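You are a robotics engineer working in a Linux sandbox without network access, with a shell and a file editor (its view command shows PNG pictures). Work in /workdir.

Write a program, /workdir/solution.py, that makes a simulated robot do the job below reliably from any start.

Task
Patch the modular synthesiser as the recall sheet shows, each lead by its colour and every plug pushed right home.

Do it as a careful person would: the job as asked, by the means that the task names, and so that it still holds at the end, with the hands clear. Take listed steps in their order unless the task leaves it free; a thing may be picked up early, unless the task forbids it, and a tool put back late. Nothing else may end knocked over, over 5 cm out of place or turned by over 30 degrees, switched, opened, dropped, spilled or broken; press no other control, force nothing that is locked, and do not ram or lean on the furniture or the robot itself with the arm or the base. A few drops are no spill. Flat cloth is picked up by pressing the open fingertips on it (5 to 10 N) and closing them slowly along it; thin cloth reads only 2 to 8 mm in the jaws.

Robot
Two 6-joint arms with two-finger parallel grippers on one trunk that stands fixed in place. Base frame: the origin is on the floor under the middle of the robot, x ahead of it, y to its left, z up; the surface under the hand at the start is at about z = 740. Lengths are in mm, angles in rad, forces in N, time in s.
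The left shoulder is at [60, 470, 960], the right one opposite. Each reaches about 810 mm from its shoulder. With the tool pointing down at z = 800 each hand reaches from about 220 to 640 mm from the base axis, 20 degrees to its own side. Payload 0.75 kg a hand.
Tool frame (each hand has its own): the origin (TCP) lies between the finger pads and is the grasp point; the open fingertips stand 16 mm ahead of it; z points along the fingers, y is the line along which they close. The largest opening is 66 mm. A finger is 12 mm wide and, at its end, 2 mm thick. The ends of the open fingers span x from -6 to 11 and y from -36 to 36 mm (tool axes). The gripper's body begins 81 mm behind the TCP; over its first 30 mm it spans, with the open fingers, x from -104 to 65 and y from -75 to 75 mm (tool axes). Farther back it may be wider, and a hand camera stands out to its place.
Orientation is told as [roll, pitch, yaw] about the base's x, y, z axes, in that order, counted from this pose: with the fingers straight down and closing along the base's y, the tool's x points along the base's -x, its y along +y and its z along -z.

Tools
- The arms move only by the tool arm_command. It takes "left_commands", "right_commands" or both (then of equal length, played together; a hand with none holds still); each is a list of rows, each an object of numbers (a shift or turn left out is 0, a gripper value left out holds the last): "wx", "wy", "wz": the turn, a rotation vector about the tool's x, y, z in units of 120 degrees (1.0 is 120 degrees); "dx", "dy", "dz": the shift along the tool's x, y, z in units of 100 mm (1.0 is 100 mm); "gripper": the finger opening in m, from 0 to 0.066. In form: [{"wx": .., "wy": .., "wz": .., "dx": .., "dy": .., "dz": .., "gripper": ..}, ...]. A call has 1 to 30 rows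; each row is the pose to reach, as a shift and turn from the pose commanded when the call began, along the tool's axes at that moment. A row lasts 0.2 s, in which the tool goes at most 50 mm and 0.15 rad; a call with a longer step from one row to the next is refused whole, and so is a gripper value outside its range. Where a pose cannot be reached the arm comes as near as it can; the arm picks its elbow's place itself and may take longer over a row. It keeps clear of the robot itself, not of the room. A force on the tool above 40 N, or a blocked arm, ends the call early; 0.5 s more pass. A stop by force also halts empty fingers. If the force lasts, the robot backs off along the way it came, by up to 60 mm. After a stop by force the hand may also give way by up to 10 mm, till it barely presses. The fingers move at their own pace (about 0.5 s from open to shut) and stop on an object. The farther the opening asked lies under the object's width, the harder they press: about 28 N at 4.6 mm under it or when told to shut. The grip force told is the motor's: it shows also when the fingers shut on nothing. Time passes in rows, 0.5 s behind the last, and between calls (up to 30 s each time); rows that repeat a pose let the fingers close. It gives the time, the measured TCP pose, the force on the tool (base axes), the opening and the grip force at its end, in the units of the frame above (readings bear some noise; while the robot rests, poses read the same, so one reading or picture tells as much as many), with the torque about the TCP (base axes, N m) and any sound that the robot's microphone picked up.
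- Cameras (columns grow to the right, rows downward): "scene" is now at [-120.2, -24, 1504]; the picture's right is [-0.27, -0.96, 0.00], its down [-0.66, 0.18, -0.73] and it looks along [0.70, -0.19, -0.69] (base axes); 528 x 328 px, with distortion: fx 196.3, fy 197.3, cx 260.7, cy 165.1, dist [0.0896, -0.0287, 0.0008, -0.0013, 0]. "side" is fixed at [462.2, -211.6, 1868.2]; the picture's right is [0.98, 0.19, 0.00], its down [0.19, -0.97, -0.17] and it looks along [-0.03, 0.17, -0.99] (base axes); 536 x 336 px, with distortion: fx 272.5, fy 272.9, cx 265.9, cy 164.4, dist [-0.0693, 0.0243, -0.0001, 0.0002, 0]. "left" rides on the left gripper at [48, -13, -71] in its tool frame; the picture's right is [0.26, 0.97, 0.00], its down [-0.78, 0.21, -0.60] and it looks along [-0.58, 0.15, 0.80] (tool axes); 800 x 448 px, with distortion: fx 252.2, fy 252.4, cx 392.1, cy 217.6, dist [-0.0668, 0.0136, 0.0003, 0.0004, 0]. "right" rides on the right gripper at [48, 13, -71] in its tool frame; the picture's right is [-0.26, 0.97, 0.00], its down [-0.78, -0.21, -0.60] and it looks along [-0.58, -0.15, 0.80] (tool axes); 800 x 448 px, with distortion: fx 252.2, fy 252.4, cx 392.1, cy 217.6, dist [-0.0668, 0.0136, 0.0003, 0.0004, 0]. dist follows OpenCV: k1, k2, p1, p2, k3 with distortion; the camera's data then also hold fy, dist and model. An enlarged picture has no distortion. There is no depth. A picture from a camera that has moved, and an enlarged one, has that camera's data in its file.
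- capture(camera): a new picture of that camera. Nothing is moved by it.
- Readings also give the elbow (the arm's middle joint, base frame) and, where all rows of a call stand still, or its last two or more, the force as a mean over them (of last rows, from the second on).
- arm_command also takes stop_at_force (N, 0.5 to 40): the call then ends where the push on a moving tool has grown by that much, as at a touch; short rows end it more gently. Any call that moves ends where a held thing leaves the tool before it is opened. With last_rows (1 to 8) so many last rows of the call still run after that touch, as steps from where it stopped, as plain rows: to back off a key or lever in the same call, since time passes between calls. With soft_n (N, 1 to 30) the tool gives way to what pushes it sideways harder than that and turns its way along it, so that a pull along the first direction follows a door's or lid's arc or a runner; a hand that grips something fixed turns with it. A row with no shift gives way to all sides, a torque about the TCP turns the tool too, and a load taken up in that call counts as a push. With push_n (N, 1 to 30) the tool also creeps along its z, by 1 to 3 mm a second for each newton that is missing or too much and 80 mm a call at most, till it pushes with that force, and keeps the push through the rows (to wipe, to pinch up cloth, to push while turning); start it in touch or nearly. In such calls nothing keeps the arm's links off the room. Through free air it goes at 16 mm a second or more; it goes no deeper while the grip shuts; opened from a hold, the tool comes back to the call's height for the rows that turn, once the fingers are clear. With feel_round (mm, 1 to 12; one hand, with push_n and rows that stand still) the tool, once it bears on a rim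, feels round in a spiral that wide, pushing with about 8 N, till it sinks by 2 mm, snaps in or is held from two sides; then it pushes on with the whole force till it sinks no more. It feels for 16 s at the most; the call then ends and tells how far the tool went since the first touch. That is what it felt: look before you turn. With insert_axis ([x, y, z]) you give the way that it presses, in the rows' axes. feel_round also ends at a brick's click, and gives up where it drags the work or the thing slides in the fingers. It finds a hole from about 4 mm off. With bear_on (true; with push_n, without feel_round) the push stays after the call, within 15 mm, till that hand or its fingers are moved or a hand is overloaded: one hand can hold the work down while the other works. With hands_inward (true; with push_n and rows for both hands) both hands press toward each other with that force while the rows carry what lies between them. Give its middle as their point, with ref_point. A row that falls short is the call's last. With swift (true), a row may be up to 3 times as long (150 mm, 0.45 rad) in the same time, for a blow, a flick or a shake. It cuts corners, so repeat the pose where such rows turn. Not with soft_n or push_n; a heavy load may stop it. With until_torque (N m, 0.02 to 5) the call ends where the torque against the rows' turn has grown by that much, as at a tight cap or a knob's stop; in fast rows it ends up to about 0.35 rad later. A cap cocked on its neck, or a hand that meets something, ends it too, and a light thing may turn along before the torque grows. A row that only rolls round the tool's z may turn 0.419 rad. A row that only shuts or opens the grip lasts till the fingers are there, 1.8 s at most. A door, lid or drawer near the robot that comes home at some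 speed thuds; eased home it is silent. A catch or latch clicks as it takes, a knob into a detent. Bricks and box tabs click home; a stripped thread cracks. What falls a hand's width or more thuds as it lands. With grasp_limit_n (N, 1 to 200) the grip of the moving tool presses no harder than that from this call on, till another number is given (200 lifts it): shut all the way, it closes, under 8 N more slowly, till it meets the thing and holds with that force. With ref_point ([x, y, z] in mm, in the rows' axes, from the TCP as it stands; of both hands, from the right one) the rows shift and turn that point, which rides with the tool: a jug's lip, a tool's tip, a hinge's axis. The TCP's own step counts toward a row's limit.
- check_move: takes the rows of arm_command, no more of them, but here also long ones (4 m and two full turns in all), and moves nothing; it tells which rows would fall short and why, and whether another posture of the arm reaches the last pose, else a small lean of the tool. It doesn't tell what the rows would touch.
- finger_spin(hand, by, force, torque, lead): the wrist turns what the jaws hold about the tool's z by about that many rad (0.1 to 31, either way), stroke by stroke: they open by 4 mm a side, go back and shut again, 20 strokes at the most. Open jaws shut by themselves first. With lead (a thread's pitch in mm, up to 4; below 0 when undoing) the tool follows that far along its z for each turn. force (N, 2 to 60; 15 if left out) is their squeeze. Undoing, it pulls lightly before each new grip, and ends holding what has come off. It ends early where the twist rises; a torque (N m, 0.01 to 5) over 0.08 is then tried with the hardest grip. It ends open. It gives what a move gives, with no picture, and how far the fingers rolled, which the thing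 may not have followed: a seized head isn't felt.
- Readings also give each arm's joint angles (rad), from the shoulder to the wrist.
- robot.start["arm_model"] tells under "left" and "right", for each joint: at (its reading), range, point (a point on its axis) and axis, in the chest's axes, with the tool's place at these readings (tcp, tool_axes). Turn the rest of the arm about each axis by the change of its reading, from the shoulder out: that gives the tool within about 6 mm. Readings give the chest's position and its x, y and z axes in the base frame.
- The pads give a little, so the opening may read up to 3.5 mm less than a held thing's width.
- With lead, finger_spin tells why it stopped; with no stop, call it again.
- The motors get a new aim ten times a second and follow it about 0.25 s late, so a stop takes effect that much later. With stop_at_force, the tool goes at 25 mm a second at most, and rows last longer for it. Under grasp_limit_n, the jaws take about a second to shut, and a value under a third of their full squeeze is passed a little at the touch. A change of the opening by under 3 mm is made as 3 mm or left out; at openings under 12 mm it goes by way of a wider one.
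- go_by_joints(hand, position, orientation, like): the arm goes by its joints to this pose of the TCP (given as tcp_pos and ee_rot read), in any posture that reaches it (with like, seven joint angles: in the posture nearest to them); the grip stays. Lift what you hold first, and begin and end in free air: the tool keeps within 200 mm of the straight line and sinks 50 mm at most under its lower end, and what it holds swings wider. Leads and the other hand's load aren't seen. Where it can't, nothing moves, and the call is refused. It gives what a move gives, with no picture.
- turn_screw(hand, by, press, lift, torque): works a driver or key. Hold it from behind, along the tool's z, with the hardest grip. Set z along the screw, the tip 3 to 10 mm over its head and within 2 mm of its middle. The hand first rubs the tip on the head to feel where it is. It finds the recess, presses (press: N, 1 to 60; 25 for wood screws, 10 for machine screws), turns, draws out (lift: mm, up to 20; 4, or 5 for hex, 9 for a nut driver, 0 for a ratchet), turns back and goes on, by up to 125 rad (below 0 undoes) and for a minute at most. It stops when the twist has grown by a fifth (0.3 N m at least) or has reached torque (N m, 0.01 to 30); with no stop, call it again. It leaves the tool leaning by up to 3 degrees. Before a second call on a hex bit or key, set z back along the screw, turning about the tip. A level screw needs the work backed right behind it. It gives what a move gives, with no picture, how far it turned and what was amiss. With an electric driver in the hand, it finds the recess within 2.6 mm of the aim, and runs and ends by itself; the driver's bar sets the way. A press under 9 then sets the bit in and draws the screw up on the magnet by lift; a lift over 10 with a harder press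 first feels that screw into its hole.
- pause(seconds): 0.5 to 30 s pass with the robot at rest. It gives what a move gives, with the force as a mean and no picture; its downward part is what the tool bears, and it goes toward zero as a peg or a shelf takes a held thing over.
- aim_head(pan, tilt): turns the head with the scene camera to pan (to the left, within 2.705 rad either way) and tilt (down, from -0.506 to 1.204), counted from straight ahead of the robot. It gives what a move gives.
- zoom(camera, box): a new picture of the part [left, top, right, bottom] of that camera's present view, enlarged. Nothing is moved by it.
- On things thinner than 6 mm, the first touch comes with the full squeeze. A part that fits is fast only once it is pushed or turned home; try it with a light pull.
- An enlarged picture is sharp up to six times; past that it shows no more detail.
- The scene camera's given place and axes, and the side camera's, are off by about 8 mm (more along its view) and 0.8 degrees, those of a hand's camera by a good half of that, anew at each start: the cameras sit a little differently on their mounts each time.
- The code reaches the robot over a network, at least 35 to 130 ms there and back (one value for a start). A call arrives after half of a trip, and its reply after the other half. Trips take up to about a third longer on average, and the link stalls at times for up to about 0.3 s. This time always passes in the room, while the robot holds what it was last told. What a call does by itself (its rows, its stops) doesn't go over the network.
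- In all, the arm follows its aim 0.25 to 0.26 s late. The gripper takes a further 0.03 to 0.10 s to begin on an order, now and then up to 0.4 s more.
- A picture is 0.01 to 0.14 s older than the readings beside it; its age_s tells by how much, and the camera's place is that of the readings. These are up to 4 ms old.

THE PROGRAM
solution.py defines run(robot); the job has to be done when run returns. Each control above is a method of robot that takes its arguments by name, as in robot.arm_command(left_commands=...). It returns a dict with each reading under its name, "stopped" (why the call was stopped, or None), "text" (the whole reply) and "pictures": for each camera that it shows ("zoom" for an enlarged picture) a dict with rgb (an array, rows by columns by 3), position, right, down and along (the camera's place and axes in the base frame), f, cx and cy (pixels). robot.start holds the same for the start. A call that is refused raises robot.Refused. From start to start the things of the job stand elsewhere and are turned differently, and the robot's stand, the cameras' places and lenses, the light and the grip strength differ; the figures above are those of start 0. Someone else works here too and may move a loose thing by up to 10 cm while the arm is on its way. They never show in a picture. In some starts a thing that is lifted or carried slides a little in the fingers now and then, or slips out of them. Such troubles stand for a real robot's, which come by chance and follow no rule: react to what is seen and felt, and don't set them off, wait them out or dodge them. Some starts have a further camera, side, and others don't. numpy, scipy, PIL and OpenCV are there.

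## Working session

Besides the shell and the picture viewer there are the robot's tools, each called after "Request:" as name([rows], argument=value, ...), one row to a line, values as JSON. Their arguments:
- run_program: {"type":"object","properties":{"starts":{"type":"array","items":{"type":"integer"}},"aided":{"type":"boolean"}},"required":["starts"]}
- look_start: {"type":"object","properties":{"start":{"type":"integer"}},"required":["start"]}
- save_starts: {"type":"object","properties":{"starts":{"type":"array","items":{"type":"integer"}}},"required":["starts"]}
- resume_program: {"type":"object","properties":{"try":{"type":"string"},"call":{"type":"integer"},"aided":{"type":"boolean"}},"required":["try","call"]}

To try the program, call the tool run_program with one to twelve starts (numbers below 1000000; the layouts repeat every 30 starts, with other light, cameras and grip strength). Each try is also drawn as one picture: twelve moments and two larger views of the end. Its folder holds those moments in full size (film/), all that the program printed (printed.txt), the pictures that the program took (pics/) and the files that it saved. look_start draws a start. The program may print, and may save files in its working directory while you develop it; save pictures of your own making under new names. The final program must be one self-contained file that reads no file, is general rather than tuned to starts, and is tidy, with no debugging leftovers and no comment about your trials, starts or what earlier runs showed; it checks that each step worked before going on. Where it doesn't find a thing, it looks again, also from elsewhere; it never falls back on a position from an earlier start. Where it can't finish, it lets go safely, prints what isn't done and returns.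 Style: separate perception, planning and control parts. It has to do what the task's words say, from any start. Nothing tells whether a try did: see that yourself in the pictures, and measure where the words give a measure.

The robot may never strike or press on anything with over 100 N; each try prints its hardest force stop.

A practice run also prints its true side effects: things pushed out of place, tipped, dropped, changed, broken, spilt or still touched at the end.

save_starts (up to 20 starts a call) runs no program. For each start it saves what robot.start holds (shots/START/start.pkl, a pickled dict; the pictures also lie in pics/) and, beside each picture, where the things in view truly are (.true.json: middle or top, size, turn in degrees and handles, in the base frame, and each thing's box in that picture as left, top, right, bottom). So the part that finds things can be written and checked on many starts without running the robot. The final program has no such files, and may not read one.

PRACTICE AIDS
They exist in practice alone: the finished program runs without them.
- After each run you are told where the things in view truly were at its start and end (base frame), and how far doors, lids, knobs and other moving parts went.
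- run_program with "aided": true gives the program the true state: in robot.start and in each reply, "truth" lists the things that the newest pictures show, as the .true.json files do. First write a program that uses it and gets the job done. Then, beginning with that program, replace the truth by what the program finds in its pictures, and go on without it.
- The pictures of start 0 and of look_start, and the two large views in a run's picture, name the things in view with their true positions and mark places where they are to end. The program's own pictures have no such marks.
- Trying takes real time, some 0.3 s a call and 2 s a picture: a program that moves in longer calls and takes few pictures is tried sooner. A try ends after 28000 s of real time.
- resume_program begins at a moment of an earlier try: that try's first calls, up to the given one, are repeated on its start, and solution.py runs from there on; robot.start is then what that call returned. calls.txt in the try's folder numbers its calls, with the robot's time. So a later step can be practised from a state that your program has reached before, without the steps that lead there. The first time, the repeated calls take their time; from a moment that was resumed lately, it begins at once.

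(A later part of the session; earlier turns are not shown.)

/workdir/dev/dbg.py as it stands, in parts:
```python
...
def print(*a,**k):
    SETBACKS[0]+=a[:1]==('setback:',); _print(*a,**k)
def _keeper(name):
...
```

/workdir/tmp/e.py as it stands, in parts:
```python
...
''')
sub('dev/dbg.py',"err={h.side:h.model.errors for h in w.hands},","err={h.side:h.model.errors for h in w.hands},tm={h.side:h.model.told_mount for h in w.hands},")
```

```bash
cd /workdir; python3 - <<'EOF'
from dev.ed import *
sub('dev/dbg.py',"print('\\t'*2400+'\\n'+f'seated","print(' '*2400+'\\n'+f'seated")
EOF
for s in 68 69 72 58; do echo "== $s"; grep -E "setback|>patch_lead|drag |HEARD|>lay_down|>unplug|>reseat" runs/043_start$s/printed.txt | sed -E 's/^ +//; s/setback: /!/; s/>patch_lead/>>/' | cut -c1-110 | tr '\n' ';'; echo; done
```

```text
== 68
>> green t=88 c=51;drag 25 35 True [ 653.1 -547.1  985.7] [5.5 0.2 0.8];!the left hand does not hold the green plug;!the left hand does not hold the green plug;!the left hand does not hold the green plug;!the left hand does not hold the green plug;!the left hand does not hold the green plug;!the left hand does not hold the green plug;>lay_down green right t=376 c=251;>> green t=410 c=271;!the left hand does not hold the green plug;!the green plug is not where the left hand looked for it;>> yellow t=677 c=436;>> white t=854 c=532;!the right hand got a poor grip on the white plug;>> white t=892 c=567;!OSCILLATOR PITCH does not show where it should;>> red t=1079 c=678;>> blue t=1226 c=772;HEARD heard: thud;!the left hand does not hold the blue plug;FAILED 1253.8 RuntimeError('too many setbacks') ['run:2418', 'job:2415', 'work:2316'];
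== 69
>> yellow t=85 c=51;>> green t=281 c=179;>> white t=478 c=290;!the white plug does not show in the right hand;!the white plug does not show in the right hand;>lay_down white right t=512 c=315;>> white t=547 c=337;!the white plug can't be pulled out;>unplug white left 1 t=717 c=445;HEARD heard: pop;!a free move was cut short (stopped in row 9 (left hand): the arm was blocked; the commanded pose is now the m;>> red t=920 c=556;>> blue t=1058 c=645;!the blue plug is not where the left hand looked for it;>> blue t=1081 c=667;!the blue plug is not where the left hand looked for it;>> blue t=1105 c=690;!the blue plug is not where the left hand looked for it;>> purple t=1130 c=713;!the left hand got a poor grip on the purple plug;>> blue t=1335 c=841;drag 25 20 False [533.  201.3 769.5] [-2.6 -0.2 -0.1];drag 25 35 False [520.1 225.8 803.2] [ 0.6 -2.2 -0.7];drag 15 50 False [496.7 244.4 857.8] [-1.6  0.  -1. ];drag 35 45 False [514.6 233.6 874.7] [ 0.8 -2.7 -2.1];drag 0 30 False [475.6 266.7 850.8] [-2.5  0.8 -0.1];drag 10 65 False [469.9 247.  878.9] [-1.4 -0.1 -0.7];drag 25 20 True [623.  476.9 897.2] [-4.5  0.3 -0.5];!ENVELOPE OUT does not show where it should;!the synthesiser has been shifted;
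== 72
>> green t=87 c=52;drag 25 20 False [ 595.5 -302.6  834.5] [ 1.2  1.7 -0.9];drag 25 35 False [ 579.6 -295.   861.5] [ 1.4  3.1 -1.4];drag 15 50 False [ 541.2 -287.   904.4] [-0.3  1.6 -1.8];drag 35 45 False [ 624.1 -295.8  972.3] [ 2.2  2.4 -0.8];drag 0 30 False [ 484.8 -426.7  911.3] [-2.1  1.5 -1.4];drag 10 65 True [ 512.2 -291.7 1097.2] [ -0.3   5.8 -20.4];drag 25 20 True [ 660.1 -543.3  951.8] [-4.3  0.1 -1.1];!the left hand got a poor grip on the green plug;!the synthesiser has been shifted;>> yellow t=355 c=224;!the yellow plug does not find the hole;>> white t=642 c=406;!the white plug can't be pulled out;>unplug white left 1 t=809 c=507;!the white plug does not show in CLOCK HALF;>unplug white left 1 t=826 c=523;HEARD heard: pop;!a free move was cut short (stopped in row 9 (left hand): the arm was blocked; the commanded pose is now the m;>> red t=1027 c=645;!the right hand does not hold the red plug;!OSCILLATOR RAMP does not show where it should;!OSCILLATOR RAMP does not show where it should;!OSCILLATOR RAMP does not show where it should;!OSCILLATOR RAMP does not show where it should;FAILED 1162.3 RuntimeError('too many setbacks') ['run:2418', 'job:2415', 'work:2317', 'patch_lead:2267'];
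== 58
>> green t=89 c=51;drag 25 20 True [ 679.6 -569.4  890.4] [ 4.  -0.2 -1.6];!the left hand does not hold the green plug;!the left hand does not hold the green plug;!the left hand does not hold the green plug;!the left hand does not hold the green plug;!the left hand does not hold the green plug;!the left hand does not hold the green plug;>lay_down green right t=412 c=250;>> green t=446 c=270;>> yellow t=613 c=379;HEARD heard: thud;drag 25 20 False [498.3 321.2 871.8] [-3.6  1.2 -0.5];!the left hand does not hold the yellow plug;>> yellow t=658 c=415;drag 25 20 False [491.4 317.  857.6] [ 1.5 -0.1  0. ];!the left hand does not hold the yellow plug;>> yellow t=701 c=451;drag 25 20 False [492.2 328.2 852.1] [ 0.8  0.1 -0.2];!the left hand does not hold the yellow plug;>> yellow t=742 c=486;HEARD heard: thud;drag 25 20 False [478.9 285.2 869.1] [-1.1  0.2  0.1];!the left hand does not hold the yellow plug;>> yellow t=783 c=521;HEARD heard: thud;drag 25 20 False [537.8 275.7 877.7] [ 0.5 -0.5 -1.4];!the left hand does not hold the yellow plug;FAILED 814.7 RuntimeError('too many setbacks') ['run:2418', 'job:2415', 'work:2316'];
```

```bash
cd /workdir; ls; ls runs | tail -8; wc -l src/*.py; cat runs/043_start68/printed.txt | cut -c1-220 | head -150
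```

```text
__pycache__
dev
pics
runs
shots
solution.py
src
start0
tmp
040_start8
040_start9
041_start9
042_start9
043_start58
043_start68
043_start69
043_start72
   125 src/a_head.py
    89 src/b_arm.py
    87 src/c_view.py
   242 src/d_panel.py
   285 src/e_plug.py
    59 src/f_sheet.py
   174 src/k_room.py
   225 src/l_plan.py
   182 src/m_rig.py
   191 src/n_job.py
   447 src/o_hands.py
   228 src/p_job.py
  2334 total
>prepare None t=0 c=0
  panel [395.8 -48.1 800. ] 0.16301379038701289 0.5668078087451273
>take_stock None left False t=73 c=42
  lying left {'yellow': [[588, 264, 746], [599, 221, 747], [503, 240, 747]], 'blue': [[492, 177, 747], [479, 228, 747]], 'red': [[390, 439, 747], [366, 401, 747]]} {'yellow': 3.0, 'blue': 1.5, 'red': 0.0}
>take_stock None right False t=80 c=46
  lying right {'white': [[494, -368, 747], [496, -412, 747]], 'green': [[556, -296, 747], [572, -253, 746]], 'purple': [[416, -553, 747], [407, -509, 748]]} {'white': 0.0, 'green': 0.0, 'purple': 0.0}
>patch_lead green t=88 c=51
  plan green [('left', 4), ('left', 10)]
  >pick green right t=88 c=51
    chose at 19.92
    fit#18 0.90 [ 0.1 -0.   0.2] 1.3
    fit#19 0.88 [-0.1  0.2  0.4] 0.9
    fit#20 0.86 [0.1 0.  0.3] 0.1
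    down [-0.8  0.1 -0.1] [ 0.2 -0.5  0.8]
    grip#21 right 1.5 0.83
    holds at 50.2 slant -89.9 [0.  8.5] 12.3
    grip#22 right 0.3 0.85
    holds at 50.1 slant -90.1 [0.  8.5] 12.3
  >drag_free green right t=103 c=65
    chose at 1.06
    chose at 0.34
    chose at 0.31
    chose at 0.34
    chose at 0.42
    chose at 0.24
    chose at 0.33
    chose at 0.35
    chose at inf
    chose at 1.22
    chose at 0.28
    chose at 0.21
    chose at 0.20
    chose at 0.21
    chose at 0.23
    chose at 0.40
    chose at 0.27
    chose at 0.34
    drag 25 35 True [ 653.1 -547.1  985.7] [5.5 0.2 0.8]
    grip#23 right 0.3 0.76
    holds at 49.9 slant -90.0 [0.1 8.5] 12.2
  >lift green right t=115 c=68
    chose at 0.38
    chose at 0.22
    chose at 0.23
  plan green [('left', 4), ('right', 10)]
  >hand_over green right t=127 c=71
    chose at 1.31
    handover [ 366.   -11.4 1394.3] [ 0.8  0.1 -0.5]
    grip#24 right 0.3 0.78
    holds at 49.8 slant -91.2 [-0.   8.3] 12.2
    fit#25 0.82 [ 0.4  5.1 -0.2] 0.6
    fit#26 0.83 [-0.5 -0.5  0.5] 0.4
    fit#27 0.83 [-0.2 -0.9  0.1] 0.2
    grip#28 left 1.5 0.68
    holds at 14.6 slant -70.3 [0.  7.6] 5.0
    grip#29 left 0.3 0.77
    holds at 14.9 slant -70.7 [0.2 8. ] 5.0
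  plan green [('left', 4), ('right', 10)]
  >hand_over green left t=156 c=86
    chose at 1.10
    handover [ 306.6   11.  1416.4] [-0.9  0.2 -0.5]
    grip#30 left 0.3 0.76
    holds at 15.0 slant -70.9 [-0.1  8.1] 5.0
    fit#31 0.89 [-2.  -3.5 -0.4] 0.4
    fit#32 0.95 [0.6 0.6 0.4] 0.1
    fit#33 0.89 [-0.4  0.2  0.5] 1.3
    grip#34 right 1.5 0.77
    holds at 50.5 slant 49.3 [0.  3.7] 13.0
    grip#35 right 0.3 0.81
    holds at 50.3 slant 49.6 [0.  3.9] 13.0
  plan green [('left', 4), ('right', 10)]
  >hang green right t=180 c=100
    chose at 0.90
  grip#36 right 0.3 0.84
  holds at 50.4 slant 50.4 [0.1 3.7] 13.0
  >take green left 4 t=182 c=102
    chose at 0.11
    chose at 0.30
    fit#37 0.96 [-3.4 -8.7 -2.2] 2.4
    fit#38 0.96 [-3.1 -8.8 -2.4] 2.3
    fit#39 0.95 [-3.3 -8.7 -2.3] 2.3
    swing 0.2
    hangs [ 242.7  -44.6 1042.2] [-0. -0.  1.] [-3.3 -8.7 -2.3]
    chose at 0.09
    fit#40 0.93 [-2.1  0.5  0.9] 1.3
    fit#41 1.00 [15.5 -1.4 -0.1] 2.2
setback: the left hand does not hold the green plug
  >recover green t=202 c=121
    grip#44 right 0.3 0.83
    holds at 50.2 slant 50.7 [0.1 3.9] 13.0
  plan green [('left', 4), ('right', 10)]
  >hang green right t=209 c=125
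    chose at 0.89
  grip#45 right 0.3 0.85
  holds at 50.1 slant 50.9 [0.1 4.1] 13.0
  >take green left 4 t=212 c=127
    chose at 0.11
    chose at 0.29
    fit#46 0.96 [ -1.7 -11.7  -2.1] 2.5
    fit#47 0.93 [-7.1 -5.5 -2.1] 2.7
    fit#48 0.96 [ -2.1 -11.2  -1.9] 2.8
    swing 5.3
    fit#49 0.88 [-1.8  0.4  1. ] 0.7
    fit#50 0.87 [-1.7  0.4  0.9] 0.7
    fit#51 0.89 [-1.8  0.4  1. ] 0.7
    swing 0.1
    hangs [ 264.7  -71.3 1043.4] [-0. -0.  1.] [-5.4 -9.1 -1.1]
    chose at 0.09
    fit#52 0.95 [ 0.4 -0.4 -0.4] 1.8
    fit#53 0.97 [10.4 -2.6 -2.7] 0.5
setback: the left hand does not hold the green plug
  >recover green t=246 c=149
    grip#56 right 0.3 0.85
    holds at 50.1 slant 51.1 [0.1 4.2] 13.0
  plan green [('left', 4), ('right', 10)]
  >hang green right t=253 c=153
    chose at 0.83
  grip#57 right 0.3 0.85
  holds at 50.1 slant 51.0 [0.1 4.2] 13.0
  >take green left 4 t=255 c=155
    chose at 0.11
    chose at 0.30
    fit#58 0.94 [-4.3 -8.7 -1.4] 2.5
    fit#59 0.93 [-4.5 -8.6 -1.5] 2.2
    fit#60 0.94 [-4.5 -8.6 -1.5] 2.5
    swing 0.1
    hangs [ 256.5  -54.6 1034.3] [-0. -0.  1.] [-4.4 -8.6 -1.5]
    chose at 0.09
    fit#61 0.93 [-2.   0.5  0.9] 1.3
    fit#62 0.97 [ 4.3 -1.1 -1.2] 1.5
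setback: the left hand does not hold the green plug
  >recover green t=273 c=172
    grip#65 right 0.3 0.84
    holds at 50.1 slant 51.0 [0.1 4.1] 13.0
  plan green [('left', 4), ('right', 10)]
  >hang green right t=279 c=176
    chose at 0.82
  grip#66 right 0.3 0.84
  holds at 50.1 slant 51.0 [0.1 4.1] 13.0
  >take green left 4 t=282 c=178
    chose at 0.11
    chose at 0.30
    fit#67 0.94 [-4.2 -4.2 -0.7] 3.2
    fit#68 0.96 [ -6.3 -11.9  -0.7] 1.7
    fit#69 0.95 [-4.1 -6.6 -0.7] 2.9
    swing 4.6
    fit#70 0.94 [-1.3  0.6  1.8] 0.7
    fit#71 0.93 [-1.6  0.7  1.9] 0.8
    fit#72 0.94 [-1.4  0.6  1.8] 0.7
    swing 0.2
```

```bash
cd /workdir; cat src/o_hands.py
```

```text
# --------------------------------------------------------------------------------------------------
# The job: handling plugs
# --------------------------------------------------------------------------------------------------

WHOLE_PLUG = np.array([0.0, PLUG_LENGTH])
STAND_OFF, OPENING = 100.0, 36.0
PIN_GAP, BARREL_GAP = 4.9, 12.5  # what the fingers read on a plug
IN_HOLE = 3.5  # a pin's tip that has sunk so deep is in the jack
DRAGS = ((25, 20), (25, 35), (15, 50), (35, 45), (0, 30), (10, 65), (25, 20), (25, 35), (15, 50))  # degrees back and up
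SWING_PERIOD, SWING_DECAY = 1.25, 15.0  # of a hanging lead, in s
CALM = round(SWING_PERIOD / ROW_TIME)  # moves that ease over so many rows leave a hanging lead at rest


class Handler(Workplace):
    """The steps that get a plug from the desk into a jack."""

    def __init__(self, robot):
        super().__init__(robot)
        self.failed_entries = collections.defaultdict(list)

    def choose(self, options, further_cost, what):
        choice = cheapest(options, further_cost)
        if choice is None:
            raise Setback(f"no posture was found to {what}")
        return choice

    def glide(self, hand, target, speed=120.0, gap=None):
        if not self.rig.follow({hand: hand.line_to(target)}, speed, gap):
            raise Setback(f"the {hand.side} hand was stopped ({self.rig.reply['stopped']})")

    def settle(self, hand, target, within=1.2):
        """Brings the hand to a pose close by, as exactly as its joints allow."""
        for _ in range(3):
            if not self.rig.ease(hand, target):
                raise Setback(f"the {hand.side} hand was stopped ({self.rig.reply['stopped']})")
            if distance(hand.pose[:3, 3], target[:3, 3]) < within:
                break

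    def see(self, hand, guess, doubt):
        plug, share = find_plug(self.rig.look(hand, guess.at(WHOLE_PLUG), 10.0 + 1.2 * doubt), self.lead, guess, doubt)
        if share < GOOD_FIT:
            raise Setback(f"the {self.lead} plug is not where the {hand.side} hand looked for it")
        return plug

    def see_still(self, hand, guess, doubt):
        """A hanging plug, once it has stopped swinging."""
        for _ in range(5):
            views = []
            for _ in range(3):
                time.sleep(SWING_PERIOD / 4)
                views.append(self.rig.look(hand, guess.at(WHOLE_PLUG), 10.0 + 1.2 * doubt))
            plugs = [plug for plug, share in (find_plug(view, self.lead, guess, doubt) for view in views) if share > GOOD_FIT]
            if len(plugs) < 2:
                break
            places = np.array([plug.at(45.0) for plug in plugs])
            axis, swing = unit(sum(plug.axis for plug in plugs)), distance(places, places.mean(axis=0)).max()
            guess, doubt = Plug(places.mean(axis=0) - 45.0 * axis, axis), 12.0 + swing
            note(f"swing {swing:.1f}")
            if swing < 3.0:
                return guess
            self.rig.pause(float(np.clip(SWING_DECAY * math.log(swing / 2.2), 3.0, 30.0)))
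        raise Setback(f"the {self.lead} plug was not seen to hang still")

    def way_in(self, hand, tool, opening):
        """The least gap as the open hand comes along its fingers to a pose; minus infinity if it can't."""
        postures = [hand.model.posture(backed(tool, length), 0.1) for length in (STAND_OFF, STAND_OFF / 2, 0.0)]
        if any(joints is None for joints in postures) or np.abs(np.diff(postures, axis=0)).max() > 0.9:
            return -np.inf
        bodies = [hand.balls(joints, opening) for joints in postures]
        return min(min(self.room.clearance(balls[2 * FINGER_END:]), apart(balls, self.room.plugs)) for balls in bodies)

    def close_in(self, hand, plug, grip):
        """From its stand-off the open hand comes round a plug, and is corrected by sight on the way."""
        self.glide(hand, backed(realigned(hand.pose, grip, plug), 35.0))
        plug = self.see(hand, plug, 4.0)
        self.settle(hand, realigned(hand.pose, grip, plug), 2.5)
        plug = self.see(hand, plug, 3.0)
        target = realigned(hand.pose, grip, plug)
        if distance(target[:3, 3], hand.pose[:3, 3]) > 1.5:
            self.settle(hand, target)
        return plug

    def shut_on(self, hand, plug, grip, with_pin=True):
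        """Shuts the fingers, and checks by their gap and by sight that they hold the plug as meant."""
        held, opening = plug.moved(inverse(hand.pose)), hand.gap
        self.rig.grip(hand, 0.0)
        hand.held = Plug(held.tip * [1, 0, 1], unit(held.axis * [1, 0, 1]))
        try:
            self.check_grip(hand, 1.5, with_pin)
            if not grip_is(hand.held, grip) or abs(hand.gap - (PIN_GAP if by_pin(grip) else BARREL_GAP)) > 0.15 * hand.gap:
                raise Setback(f"the {hand.side} hand got a poor grip on the {self.lead} plug")
        except Setback:
            self.let_go(hand, opening)
            raise

    def check_grip(self, hand, doubt=0.3, with_pin=True):
        """Refines where the plug sits in the fingers, or finds it anew if it has slid."""
        if hand.gap < 2.0:
            hand.held = None
            raise Setback(f"the {hand.side} hand does not hold the {self.lead} plug")
        view, best = self.rig.look(hand, hand.plug().at(WHOLE_PLUG), 16.0), (None, 0.0)
        LOG[-1].update(colour=self.lead, guess=(hand.plug().tip, hand.plug().axis))
        for shift, reaches in ((doubt, (3.0 * doubt, 1.5)), (4.0, (4.0, 3.0, 1.5)), (10.0, (10.0, 6.0, 3.0, 1.5))):
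            plug, share = fit_plug(view, self.lead, hand.plug(), in_fingers(hand.pose, hand.held, shift, 0.025 * shift), reaches, with_pin)
            best = (plug, share) if share > best[1] + 0.07 else best
            note(f"grip#{view.n} {hand.side} {shift} {share:.2f}") if shift == doubt or best[0] is plug else None
            if best[1] > 0.9:
                break
        if best[1] < 0.8 * GOOD_FIT:
            raise Setback(f"the {self.lead} plug does not show in the {hand.side} hand")
        hand.held = best[0].moved(inverse(hand.pose))
        LOG[-1].update(plug=(best[0].tip, best[0].axis), share=best[1])
        note(f"holds at {grip_spot(hand.held):.1f} slant {grip_slant(hand.held):.1f}", hand.held.at(grip_spot(hand.held))[1:], hand.gap)

    def pick(self, hand, spots, rise):
        """Takes a plug up from the desk; spots lists the choices as cost, plug and distance from its tip."""
        options = [(cost + strain(hand.model, joints) + (tool[2, 1] / 0.12) ** 2 + ((slant + 90) / 25) ** 2, tool, grip, plug)
                   for cost, plug, spot in spots for slant in (-90, -75, -60, -105) for grip in [gripped(spot, slant, 9.0)]
                   for joints, tool in carries(hand.model, grip, plug, 5) if tool[2, 2] < 0 and abs(tool[2, 1]) < 0.3]
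        tool, grip, plug = self.choose(options, lambda tool, *_: squeeze(self.way_in(hand, tool, 28.0), 3.0, 20.0),
                                       f"pick up the {self.lead} lead")
        self.travel({hand: hand.model.posture(backed(tool, STAND_OFF))}, gap=22.0 if by_pin(grip) else 28.0)
        plug = self.see(hand, plug, 10.0)
        self.glide(hand, backed(realigned(hand.pose, grip, plug), 35.0))
        plug = self.see(hand, plug, 4.0)
        self.settle(hand, shifted(realigned(hand.pose, grip, plug), 9.0 * UP), 2.0)
        plug = self.see(hand, plug, 3.0)
        target = realigned(hand.pose, grip, plug)
        self.settle(hand, shifted(target, 0.5 * UP), 1.6)
        note("down", hand.pose[:3, 3] - target[:3, 3], hand.force)
        self.shut_on(hand, plug, grip)
        self.glide(hand, shifted(hand.pose, rise * UP))
        self.check_grip(hand)

    def drag_path(self, hand, anchor, direction):
        """Postures that draw the held plug away from a point, in line with its cable, till all the lead has passed it."""
        first, last = hand.plug().at(PLUG_LENGTH) + 15.0 * UP, anchor + (CABLE_LENGTH + 90.0) * direction
        path = [hand.joints]
        for end in np.linspace(first, last, 10)[1:]:
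            plug = Plug(end - PLUG_LENGTH * unit(anchor - end), unit(anchor - end))
            options = [(strain(hand.model, joints) + distance(joints, path[-1]), joints)
                       for joints, _ in carries(hand.model, hand.held, plug, 10) if np.abs(joints - path[-1]).max() < 1.0]
            if (choice := cheapest(options, lambda joints: squeeze(self.clearance({hand: joints}), 3.0, 20.0))) is None:
                return None
            path += list(np.linspace(path[-1], *choice, 6)[1:])
        return path[1:]

    def drag_free(self, hand):
        """Draws a lead whose cable is pinched under the synthesiser out to the side, so that its loop rolls out."""
        anchor = self.room.foot_of_case(hand.plug())
        for back, rise in DRAGS:
            level = self.room.panel[:3, :3] @ heading(hand.model.sign * deg(back - 90.0))
            if path := self.drag_path(hand, anchor, math.cos(deg(rise)) * level + math.sin(deg(rise)) * UP):
                went_on = self.rig.follow({hand: path}, 50.0)
                note("drag", back, rise, went_on, hand.plug().at(PLUG_LENGTH), hand.force)
                self.check_grip(hand)
                if went_on and distance(hand.plug().at(PLUG_LENGTH), anchor) > CABLE_LENGTH + 60.0:
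                    return
        with attempt():
            self.glide(hand, shifted(hand.pose, -max(self.clearance({hand: hand.joints}) - 15.0, 0.0) * UP))
        self.let_go(hand)
        raise Setback(f"the {self.lead} lead is caught under the synthesiser")

    def carry(self, hand, joints, speed=160.0):
        """Travels so gently that a dangling lead does not swing."""
        self.travel({hand: joints}, speed, easing=CALM)

    def hold_up(self, hand, places, speed=160.0):
        """Carries a held plug to the best of some places, with its cable leaving it downward if the arm allows."""
        axes = [-UP] + [unit(heading(deg(azimuth)) - UP * slope) for azimuth in range(0, 360, 30) for slope in (2.5, 1.0, 0.3, -0.2)]
        options = [(cost + strain(hand.model, joints) + 1.0 * (1 + axis[2]) + 0.15 * distance(joints, hand.joints), joints)
                   for place, cost in places for axis in axes
                   for joints, _ in carries(hand.model, hand.held, Plug(place - PLUG_LENGTH * axis, axis), 20)]
        joints, = self.choose(options, lambda joints: squeeze(self.clearance({hand: joints}), 20.0, 50.0)
                              + squeeze(self.cable_gap({hand: joints}), 18.0, 40.0), "hold the lead up")
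        self.carry(hand, joints, speed)

    def lift(self, hand):
        """Raises a lead over the place where it lay, slowly while its other plug leaves the ground."""
        x, y, _ = hand.plug().at(PLUG_LENGTH)
        for z, speed in ((1060.0, 160.0), (1190.0, 35.0), (1300.0, 160.0)):
            self.hold_up(hand, [(np.array([min(x - 30.0, 480.0), np.clip(y, -520.0, 520.0), z]), 0.0)], speed)

    def hang(self, hand):
        """Lets the lead's other plug hang where the other hand can take it."""
        places = [(np.array([x, -hand.model.sign * y, z]), (1410.0 - z) / 60)
                  for x, y in self.rng.uniform([265.0, 30.0], [315.0, 80.0], (3, 2)) for z in (1340.0, 1380.0, 1410.0)]
        self.hold_up(hand, places)

    def take(self, hand, jack):
        """Takes the plug that hangs from the other hand, facing about as it will at the jack so as not to twist the cable."""
        def choose_tool(plug):
            holder = self.other(hand).balls()
            options = [(strain(hand.model, joints) + 0.1 * distance(joints, hand.joints) + 0.8 * angle_between(tool[:3, 2], facing) ** 2, tool)
                       for joints, tool in carries(hand.model, PUSH_GRIP, plug, 10)]
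            return self.choose(options, lambda tool: squeeze(self.way_in(hand, tool, OPENING), 5.0, 40.0) + squeeze(
                apart(hand.balls(hand.model.posture(tool)), holder), 5.0, 40.0), f"take the {self.lead} plug")[0]

        expected, facing = hanging_plug(self.other(hand).plug()), self.choose_entry(hand, jack, PUSH_GRIP)[:3, 2]
        self.travel({hand: hand.model.posture(backed(choose_tool(expected), STAND_OFF))}, gap=OPENING)
        plug = self.see_still(hand, expected, 45.0)
        note("hangs", plug.at(45.0), plug.axis, plug.at(45.0) - expected.at(45.0))
        tool = backed(choose_tool(plug), STAND_OFF - 20.0)
        if gap_between(tool, hand.pose)[1] > 0.3 or distance(tool[:3, 3], hand.pose[:3, 3]) > 45.0:
            self.travel({hand: hand.model.posture(tool)})
            plug = self.see(hand, plug, 8.0)
        self.shut_on(hand, self.close_in(hand, plug, PUSH_GRIP), PUSH_GRIP)

    def hand_over(self, giver, grips):
        """Passes a plug to the other hand; the lead's other plug hangs free, or is seated."""
        taker, seated, options = self.other(giver), self.seated_end(), []
        self.rest(taker)
        for _ in range(260):
            axis = unit(self.rng.normal(size=3) + [-0.8, 0.0, 0.0])
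            if seated is None:
                place = self.rng.uniform([300.0, -110.0, 1270.0], [460.0, 110.0, 1420.0])
                cost = (1420.0 - place[2]) / 100 + 2.0 * max(axis[2] + 0.2, 0.0)
            else:
                place = seated.tip + self.rng.uniform([-150.0, -200.0, 210.0], [90.0, 200.0, 330.0])
                cost = squeeze(slack(Plug(place - 45.0 * axis, axis), seated), 15.0, 60.0)
            plug, grip = Plug(place - 45.0 * axis, axis), grips[self.rng.integers(len(grips))]
            if cost < np.inf:
                gives = [(strain(giver.model, joints) + 0.15 * distance(joints, giver.joints), joints, tool)
                         for joints, tool in carries(giver.model, giver.held, plug, 20)]
                takes = [(strain(taker.model, joints), joints, tool) for joints, tool in carries(taker.model, grip, plug, 20)]
                options += [(cost + give[0] + take[0] + max(give[2][:3, 2] @ take[2][:3, 2], 0.0), give[1], take[2], grip)
                            for give in gives for take in takes if abs(give[2][:3, 1] @ take[2][:3, 1]) < 0.9
                            or give[2][:3, 2] @ take[2][:3, 2] < 0]

        def crush(give, tool, grip):
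            way, body = self.way_in(taker, tool, OPENING), giver.balls(give)
            away = giver.model.posture(backed(giver.model.true_pose(give), 60.0), 0.1)
            if way < 10.0 or away is None or np.abs(away - give).max() > 0.6:
                return np.inf
            bare = arm_balls(giver.model, give, giver.gap)
            bodies = [arm_balls(taker.model, taker.model.posture(backed(tool, length)), OPENING) for length in (0, 50, STAND_OFF)]
            cable = (cable_balls(giver.plug(give), seated) if seated else dangling_balls(giver.plug(give)))[2:]
            return (squeeze(min(way, self.room.clearance(body), self.room.clearance(giver.balls(away))), 10.0, 60.0)
                    + squeeze(min(apart(bare, balls) for balls in bodies), 3.0, 10.0)
                    + squeeze(min(apart(bare[FINGERS:], balls[FINGERS:]) for balls in bodies), 15.0, 50.0)
                    + squeeze(min(apart(cable, balls) for balls in (bare, *bodies)), -100.0, 15.0) * 20)

        give, tool, grip = self.choose(options, crush, f"pass the {self.lead} plug on")
        note("handover", giver.plug(give).at(45.0), giver.plug(give).axis)
        self.carry(giver, give)
        self.check_grip(giver)
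        self.travel({taker: taker.model.posture(backed(tool, STAND_OFF))}, gap=OPENING)
        self.shut_on(taker, self.close_in(taker, self.see(taker, giver.plug(), 5.0), grip), grip)
        self.let_go(giver)
        self.check_grip(taker)
        self.rest(giver)

    def let_go(self, hand, opening=OPENING, length=60.0):
        """Opens the fingers, and draws them back as far as there is room."""
        self.rig.grip(hand, opening, rows=1)
        hand.held = None
        least = min(self.clearance({hand: hand.joints}) - 3.0, 3.0)
        for goal in (backed(hand.pose, share * length) for share in (1.0, 0.7, 0.4)):
            if (path := hand.model.line(hand.joints, goal)) and self.clearance({hand: path[-1]}) > least:
                if not self.rig.follow({hand: path}, 120.0):
                    self.glide(hand, goal)
                break

    def lay_down(self, hand):
        """Lowers a lead that dangles from the hand onto the desk beside the synthesiser."""
        y = np.clip(self.room.panel[1, 3] - hand.model.sign * 330.0, -520.0, 420.0)
        for x, z in ((480.0, 1200.0), (430.0, 1000.0), (360.0, 860.0), (340.0, 790.0)):
            postures = [hand.model.posture(pose(tool_axes(0.0, tilt, 0.0), [x, y, z])) for tilt in (0.0, 0.4, 0.8, 1.2)]
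            options = [(number, joints) for number, joints in enumerate(postures) if joints is not None]
            self.carry(hand, *self.choose(options, lambda joints: squeeze(self.clearance({hand: joints}), 5.0, 10.0),
                                          "lay the lead down"))

    def wait_posture(self, hand, inserter, postures):
        """Where a hand can keep its plug while the other goes through some postures with the lead's other plug."""
        plugs, bodies = [inserter.plug(joints) for joints in postures], [inserter.balls(joints) for joints in postures]
        options, now, tools = [], hand.plug(), [inserter.model.true_pose(joints) for joints in postures]
        for _ in range(500):
            axis = unit(now.axis + 0.5 * self.rng.normal(size=3))
            end = plugs[-1].at(PLUG_LENGTH) + self.rng.uniform([-150.0, -240.0, 100.0], [180.0, 240.0, 300.0])
            plug = Plug(end - PLUG_LENGTH * axis, axis)
            cost = (squeeze(min(slack(plug, other) for other in plugs), 15.0, 50.0)
                    + np.mean([(snare(tool, other, plug) / 40.0) ** 2 for tool, other in zip(tools, plugs)])
                    + 0.5 * (1.0 + axis @ unit(end - plugs[-1].at(PLUG_LENGTH + 100.0))))
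            if cost < 5.0:
                options += [(cost + strain(hand.model, joints) + 0.3 * distance(joints, hand.joints), joints)
                            for joints, _ in carries(hand.model, hand.held, plug, 20)]

        def crush(joints):
            body = hand.balls(joints)
            cable = min(apart(cable_balls(hand.plug(joints), plug)[2:-4], np.vstack([body, other]))
                        for plug, other in zip(plugs, bodies))
            return (squeeze(min(self.room.clearance(body), *(apart(body, other) for other in bodies)), 20.0, 70.0)
                    + 20 * squeeze(cable, -100.0, 15.0))

        return self.choose(options, crush, "hold the lead's other end")[0]

    def choose_entry(self, hand, jack, held):
        """The tool pose in which the hand holds a plug seated in this jack."""
        others = self.room.seated_balls(set(self.room.seated) - {jack})
        options = [(cost + crowding(apart(balls, others)) + brushing(apart(balls, self.room.cables))
                    + sum(angle_between(tool[:3, 2], failed) < 0.3 for failed in self.failed_entries[hand.side, jack]), tool)
                   for tool, cost, balls in entries(hand.model, self.room, jack, held)]
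        return self.choose(options, lambda tool: 0.0, f"reach {JACK_NAMES[jack]}")[0]

    def see_jack(self, hand, jack):
        for _ in range(2):
            mouth, share = fit_jack(self.rig.look(hand, self.room.jack(jack)[None], 30.0), self.room.panel, jack)
            note(f"jack {share:.2f}", mouth - self.room.jack(jack))
            if share > 0.3 and distance(mouth, self.room.jack(jack)) < 8.0:
                return mouth
            self.check_panel(hand, 4.0)
            self.glide(hand, shifted(hand.pose, 12.0 * UP))
        raise Setback(f"{JACK_NAMES[jack]} does not show where it should")

    def insert(self, hand, jack):
        """Pushes the held plug home in a jack; the lead's other plug is seated, or in the other hand."""
        home = self.choose_entry(hand, jack, hand.held)
        postures = [hand.model.posture(tool) for tool in (shifted(home, (PIN_LENGTH + OVER_JACK) * UP), withdrawn(home), home)]
        note("azimuth", round(np.degrees(np.arctan2(home[1, 2], home[0, 2]))), hand.model.posture(home))
        other, goals = self.other(hand), {hand: postures[0]}
        if other.held is None:
            self.rest(other)
        else:
            goals[other] = self.wait_posture(other, hand, postures)
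        self.travel(goals, 160.0)
        for holder in goals:
            self.check_grip(holder)
        self.check_panel(hand)
        if not fit_to_push(hand.held):
            raise Setback(f"the {self.lead} plug has slid in the fingers")
        try:
            self.glide(hand, realigned(home, hand.held, Plug(self.room.jack(jack) + 16.0 * UP, UP)))
            mouth = self.see_jack(hand, jack)
            self.check_grip(hand, with_pin=False)
            self.find_hole(hand, mouth)
            if not self.press(hand, mouth) and not (self.failed_entries[hand.side, jack] and self.looks_home(hand, mouth)):
                raise Setback(f"the {self.lead} plug did not go home")
        except Setback:
            self.failed_entries[hand.side, jack].append(home[:3, 2])
            self.draw_out(hand)
            raise
        self.room.set_seated(jack, self.lead)
        self.withdraw(hand)

    def withdraw(self, hand):
        """Eases off a seated plug, lets go of it, and leaves the panel straight upward."""
        if hand.held is not None:
            self.rig.bear(hand, -UP, 1, 12)
        goal = withdrawn(hand.pose)
        self.let_go(hand, 24.0, 45.0)
        self.glide(hand, goal)

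    def grasp_seated(self, hand, jack):
        """Takes hold of the plug that stands in a jack."""
        home = self.choose_entry(hand, jack, PUSH_GRIP)
        self.rest(self.other(hand))
        self.travel({hand: hand.model.posture(withdrawn(home))}, gap=24.0)
        self.check_panel(hand)
        try:
            self.glide(hand, backed(home, 45.0))
            plug = self.see_standing(hand, self.lead, self.room.jack(jack))
            if plug is None:
                self.check_panel(hand, 3.0)
                if self.looks_empty(hand, jack):
                    self.room.set_seated(jack, None)
                raise Setback(f"the {self.lead} plug does not show in {JACK_NAMES[jack]}")
            self.settle(hand, realigned(home, PUSH_GRIP, Plug(plug.at(BARREL_SPOT) - BARREL_SPOT * UP, UP)))
            self.shut_on(hand, plug, PUSH_GRIP, False)
        except Setback:
            self.failed_entries[hand.side, jack].append(home[:3, 2])
            self.withdraw(hand)
            raise

    def looks_empty(self, hand, jack):
        mouth, share = fit_jack(self.rig.look(hand, self.room.jack(jack)[None], 30.0), self.room.panel, jack)
        note(f"empty? {share:.2f}", mouth - self.room.jack(jack))
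        return share > 0.5 and distance(mouth, self.room.jack(jack)) < 6.0

    def see_standing(self, hand, colour, mouth):
        return standing_plug(self.rig.look(hand, mouth + np.outer([0.0, 70.0], UP), 12.0), colour, mouth)

    def unplug(self, hand, jack):
        """Pulls a lead's one seated plug, and raises it till the other one hangs free."""
        self.grasp_seated(hand, jack)
        self.draw_out(hand)
        self.room.set_seated(jack, None)
        self.check_grip(hand)
        self.lift(hand)

    def reseat(self, hand, jack):
        """Pushes home a plug that stands proud in its jack."""
        self.grasp_seated(hand, jack)
        try:
            self.press(hand, self.room.jack(jack))
        finally:
            self.withdraw(hand)

    def find_hole(self, hand, mouth):
        """Probes lightly till the pin slips into the jack."""
        view_line, misses = unit((mouth - apply(hand.pose, hand.model.mount[:3, 3]))[:2]), []
        for _ in range(8):
            hover = realigned(hand.pose, hand.held, Plug(mouth + next_probe(misses, view_line) + 2.5 * UP, UP))
            self.settle(hand, hover, 1.3)
            offset, tips = hand.offset(), []
            while len(tips) < 3 or tips[-1][2] < tips[-2][2] - 0.3:
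                self.rig.ease(hand, shifted(hover, (hand.pose[2, 3] - hover[2, 3] - 4.5) * UP), 40.0, offset)
                tips.append(hand.plug().tip - mouth)
                note("probe", tips[-1], hand.force)
                if tips[-1][2] < -IN_HOLE:
                    return
            if tips[-1][2] < -IN_HOLE / 3:
                self.rig.bear(hand, -UP, 8, 6)
                note("deep probe", hand.plug().tip - mouth, hand.force)
                if (hand.plug().tip - mouth)[2] < -IN_HOLE:
                    return
            misses.append(tips[-1][:2])
            self.rig.ease(hand, shifted(hand.pose, 5.0 * UP), 40.0, offset)
        raise Setback(f"the {self.lead} plug does not find the hole")

    def press(self, hand, mouth):
        """Pushes the held plug down, harder and harder while it moves; tells whether it was heard to snap home."""
        snaps, proud = self.rig.sounds["snap"], np.inf
        for force in (8, 14, 19, 24, 29, 30, 30, 30, 30):
            went_on = self.rig.bear(hand, -UP, force)
            before, proud = proud, hand.plug().at(PIN_LENGTH)[2] - mouth[2]
            note(f"push {force} {proud:.1f}", hand.force, self.rig.sounds["snap"] > snaps)
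            stuck = (force > 10 and proud > 20.0) or (force == 30 and before - proud < 0.2)
            if self.rig.sounds["snap"] > snaps or not went_on or stuck or proud < -8.0:
                break
        return self.rig.sounds["snap"] > snaps

    def looks_home(self, hand, mouth):
        plug = self.see_standing(hand, self.lead, mouth)
        return plug is not None and plug.at(PIN_LENGTH)[2] - mouth[2] < 2.0

    def draw_out(self, hand):
        """Pulls the held plug straight up out of its jack, and raises it."""
        for force in (8, 16, 24, 30, 30, 30):
            if hand.gap < 2.0 or hand.plug().tip[2] > PANEL_Z - 10.0:
                self.glide(hand, shifted(hand.pose, (PANEL_Z + OVER_JACK - hand.plug().tip[2]) * UP), 60.0)
                return
            self.rig.bear(hand, UP, force, 6)
            note(f"pull {force}", hand.plug().tip[2] - PANEL_Z, hand.force)
        self.withdraw(hand)
        raise Setback(f"the {self.lead} plug can't be pulled out")
```

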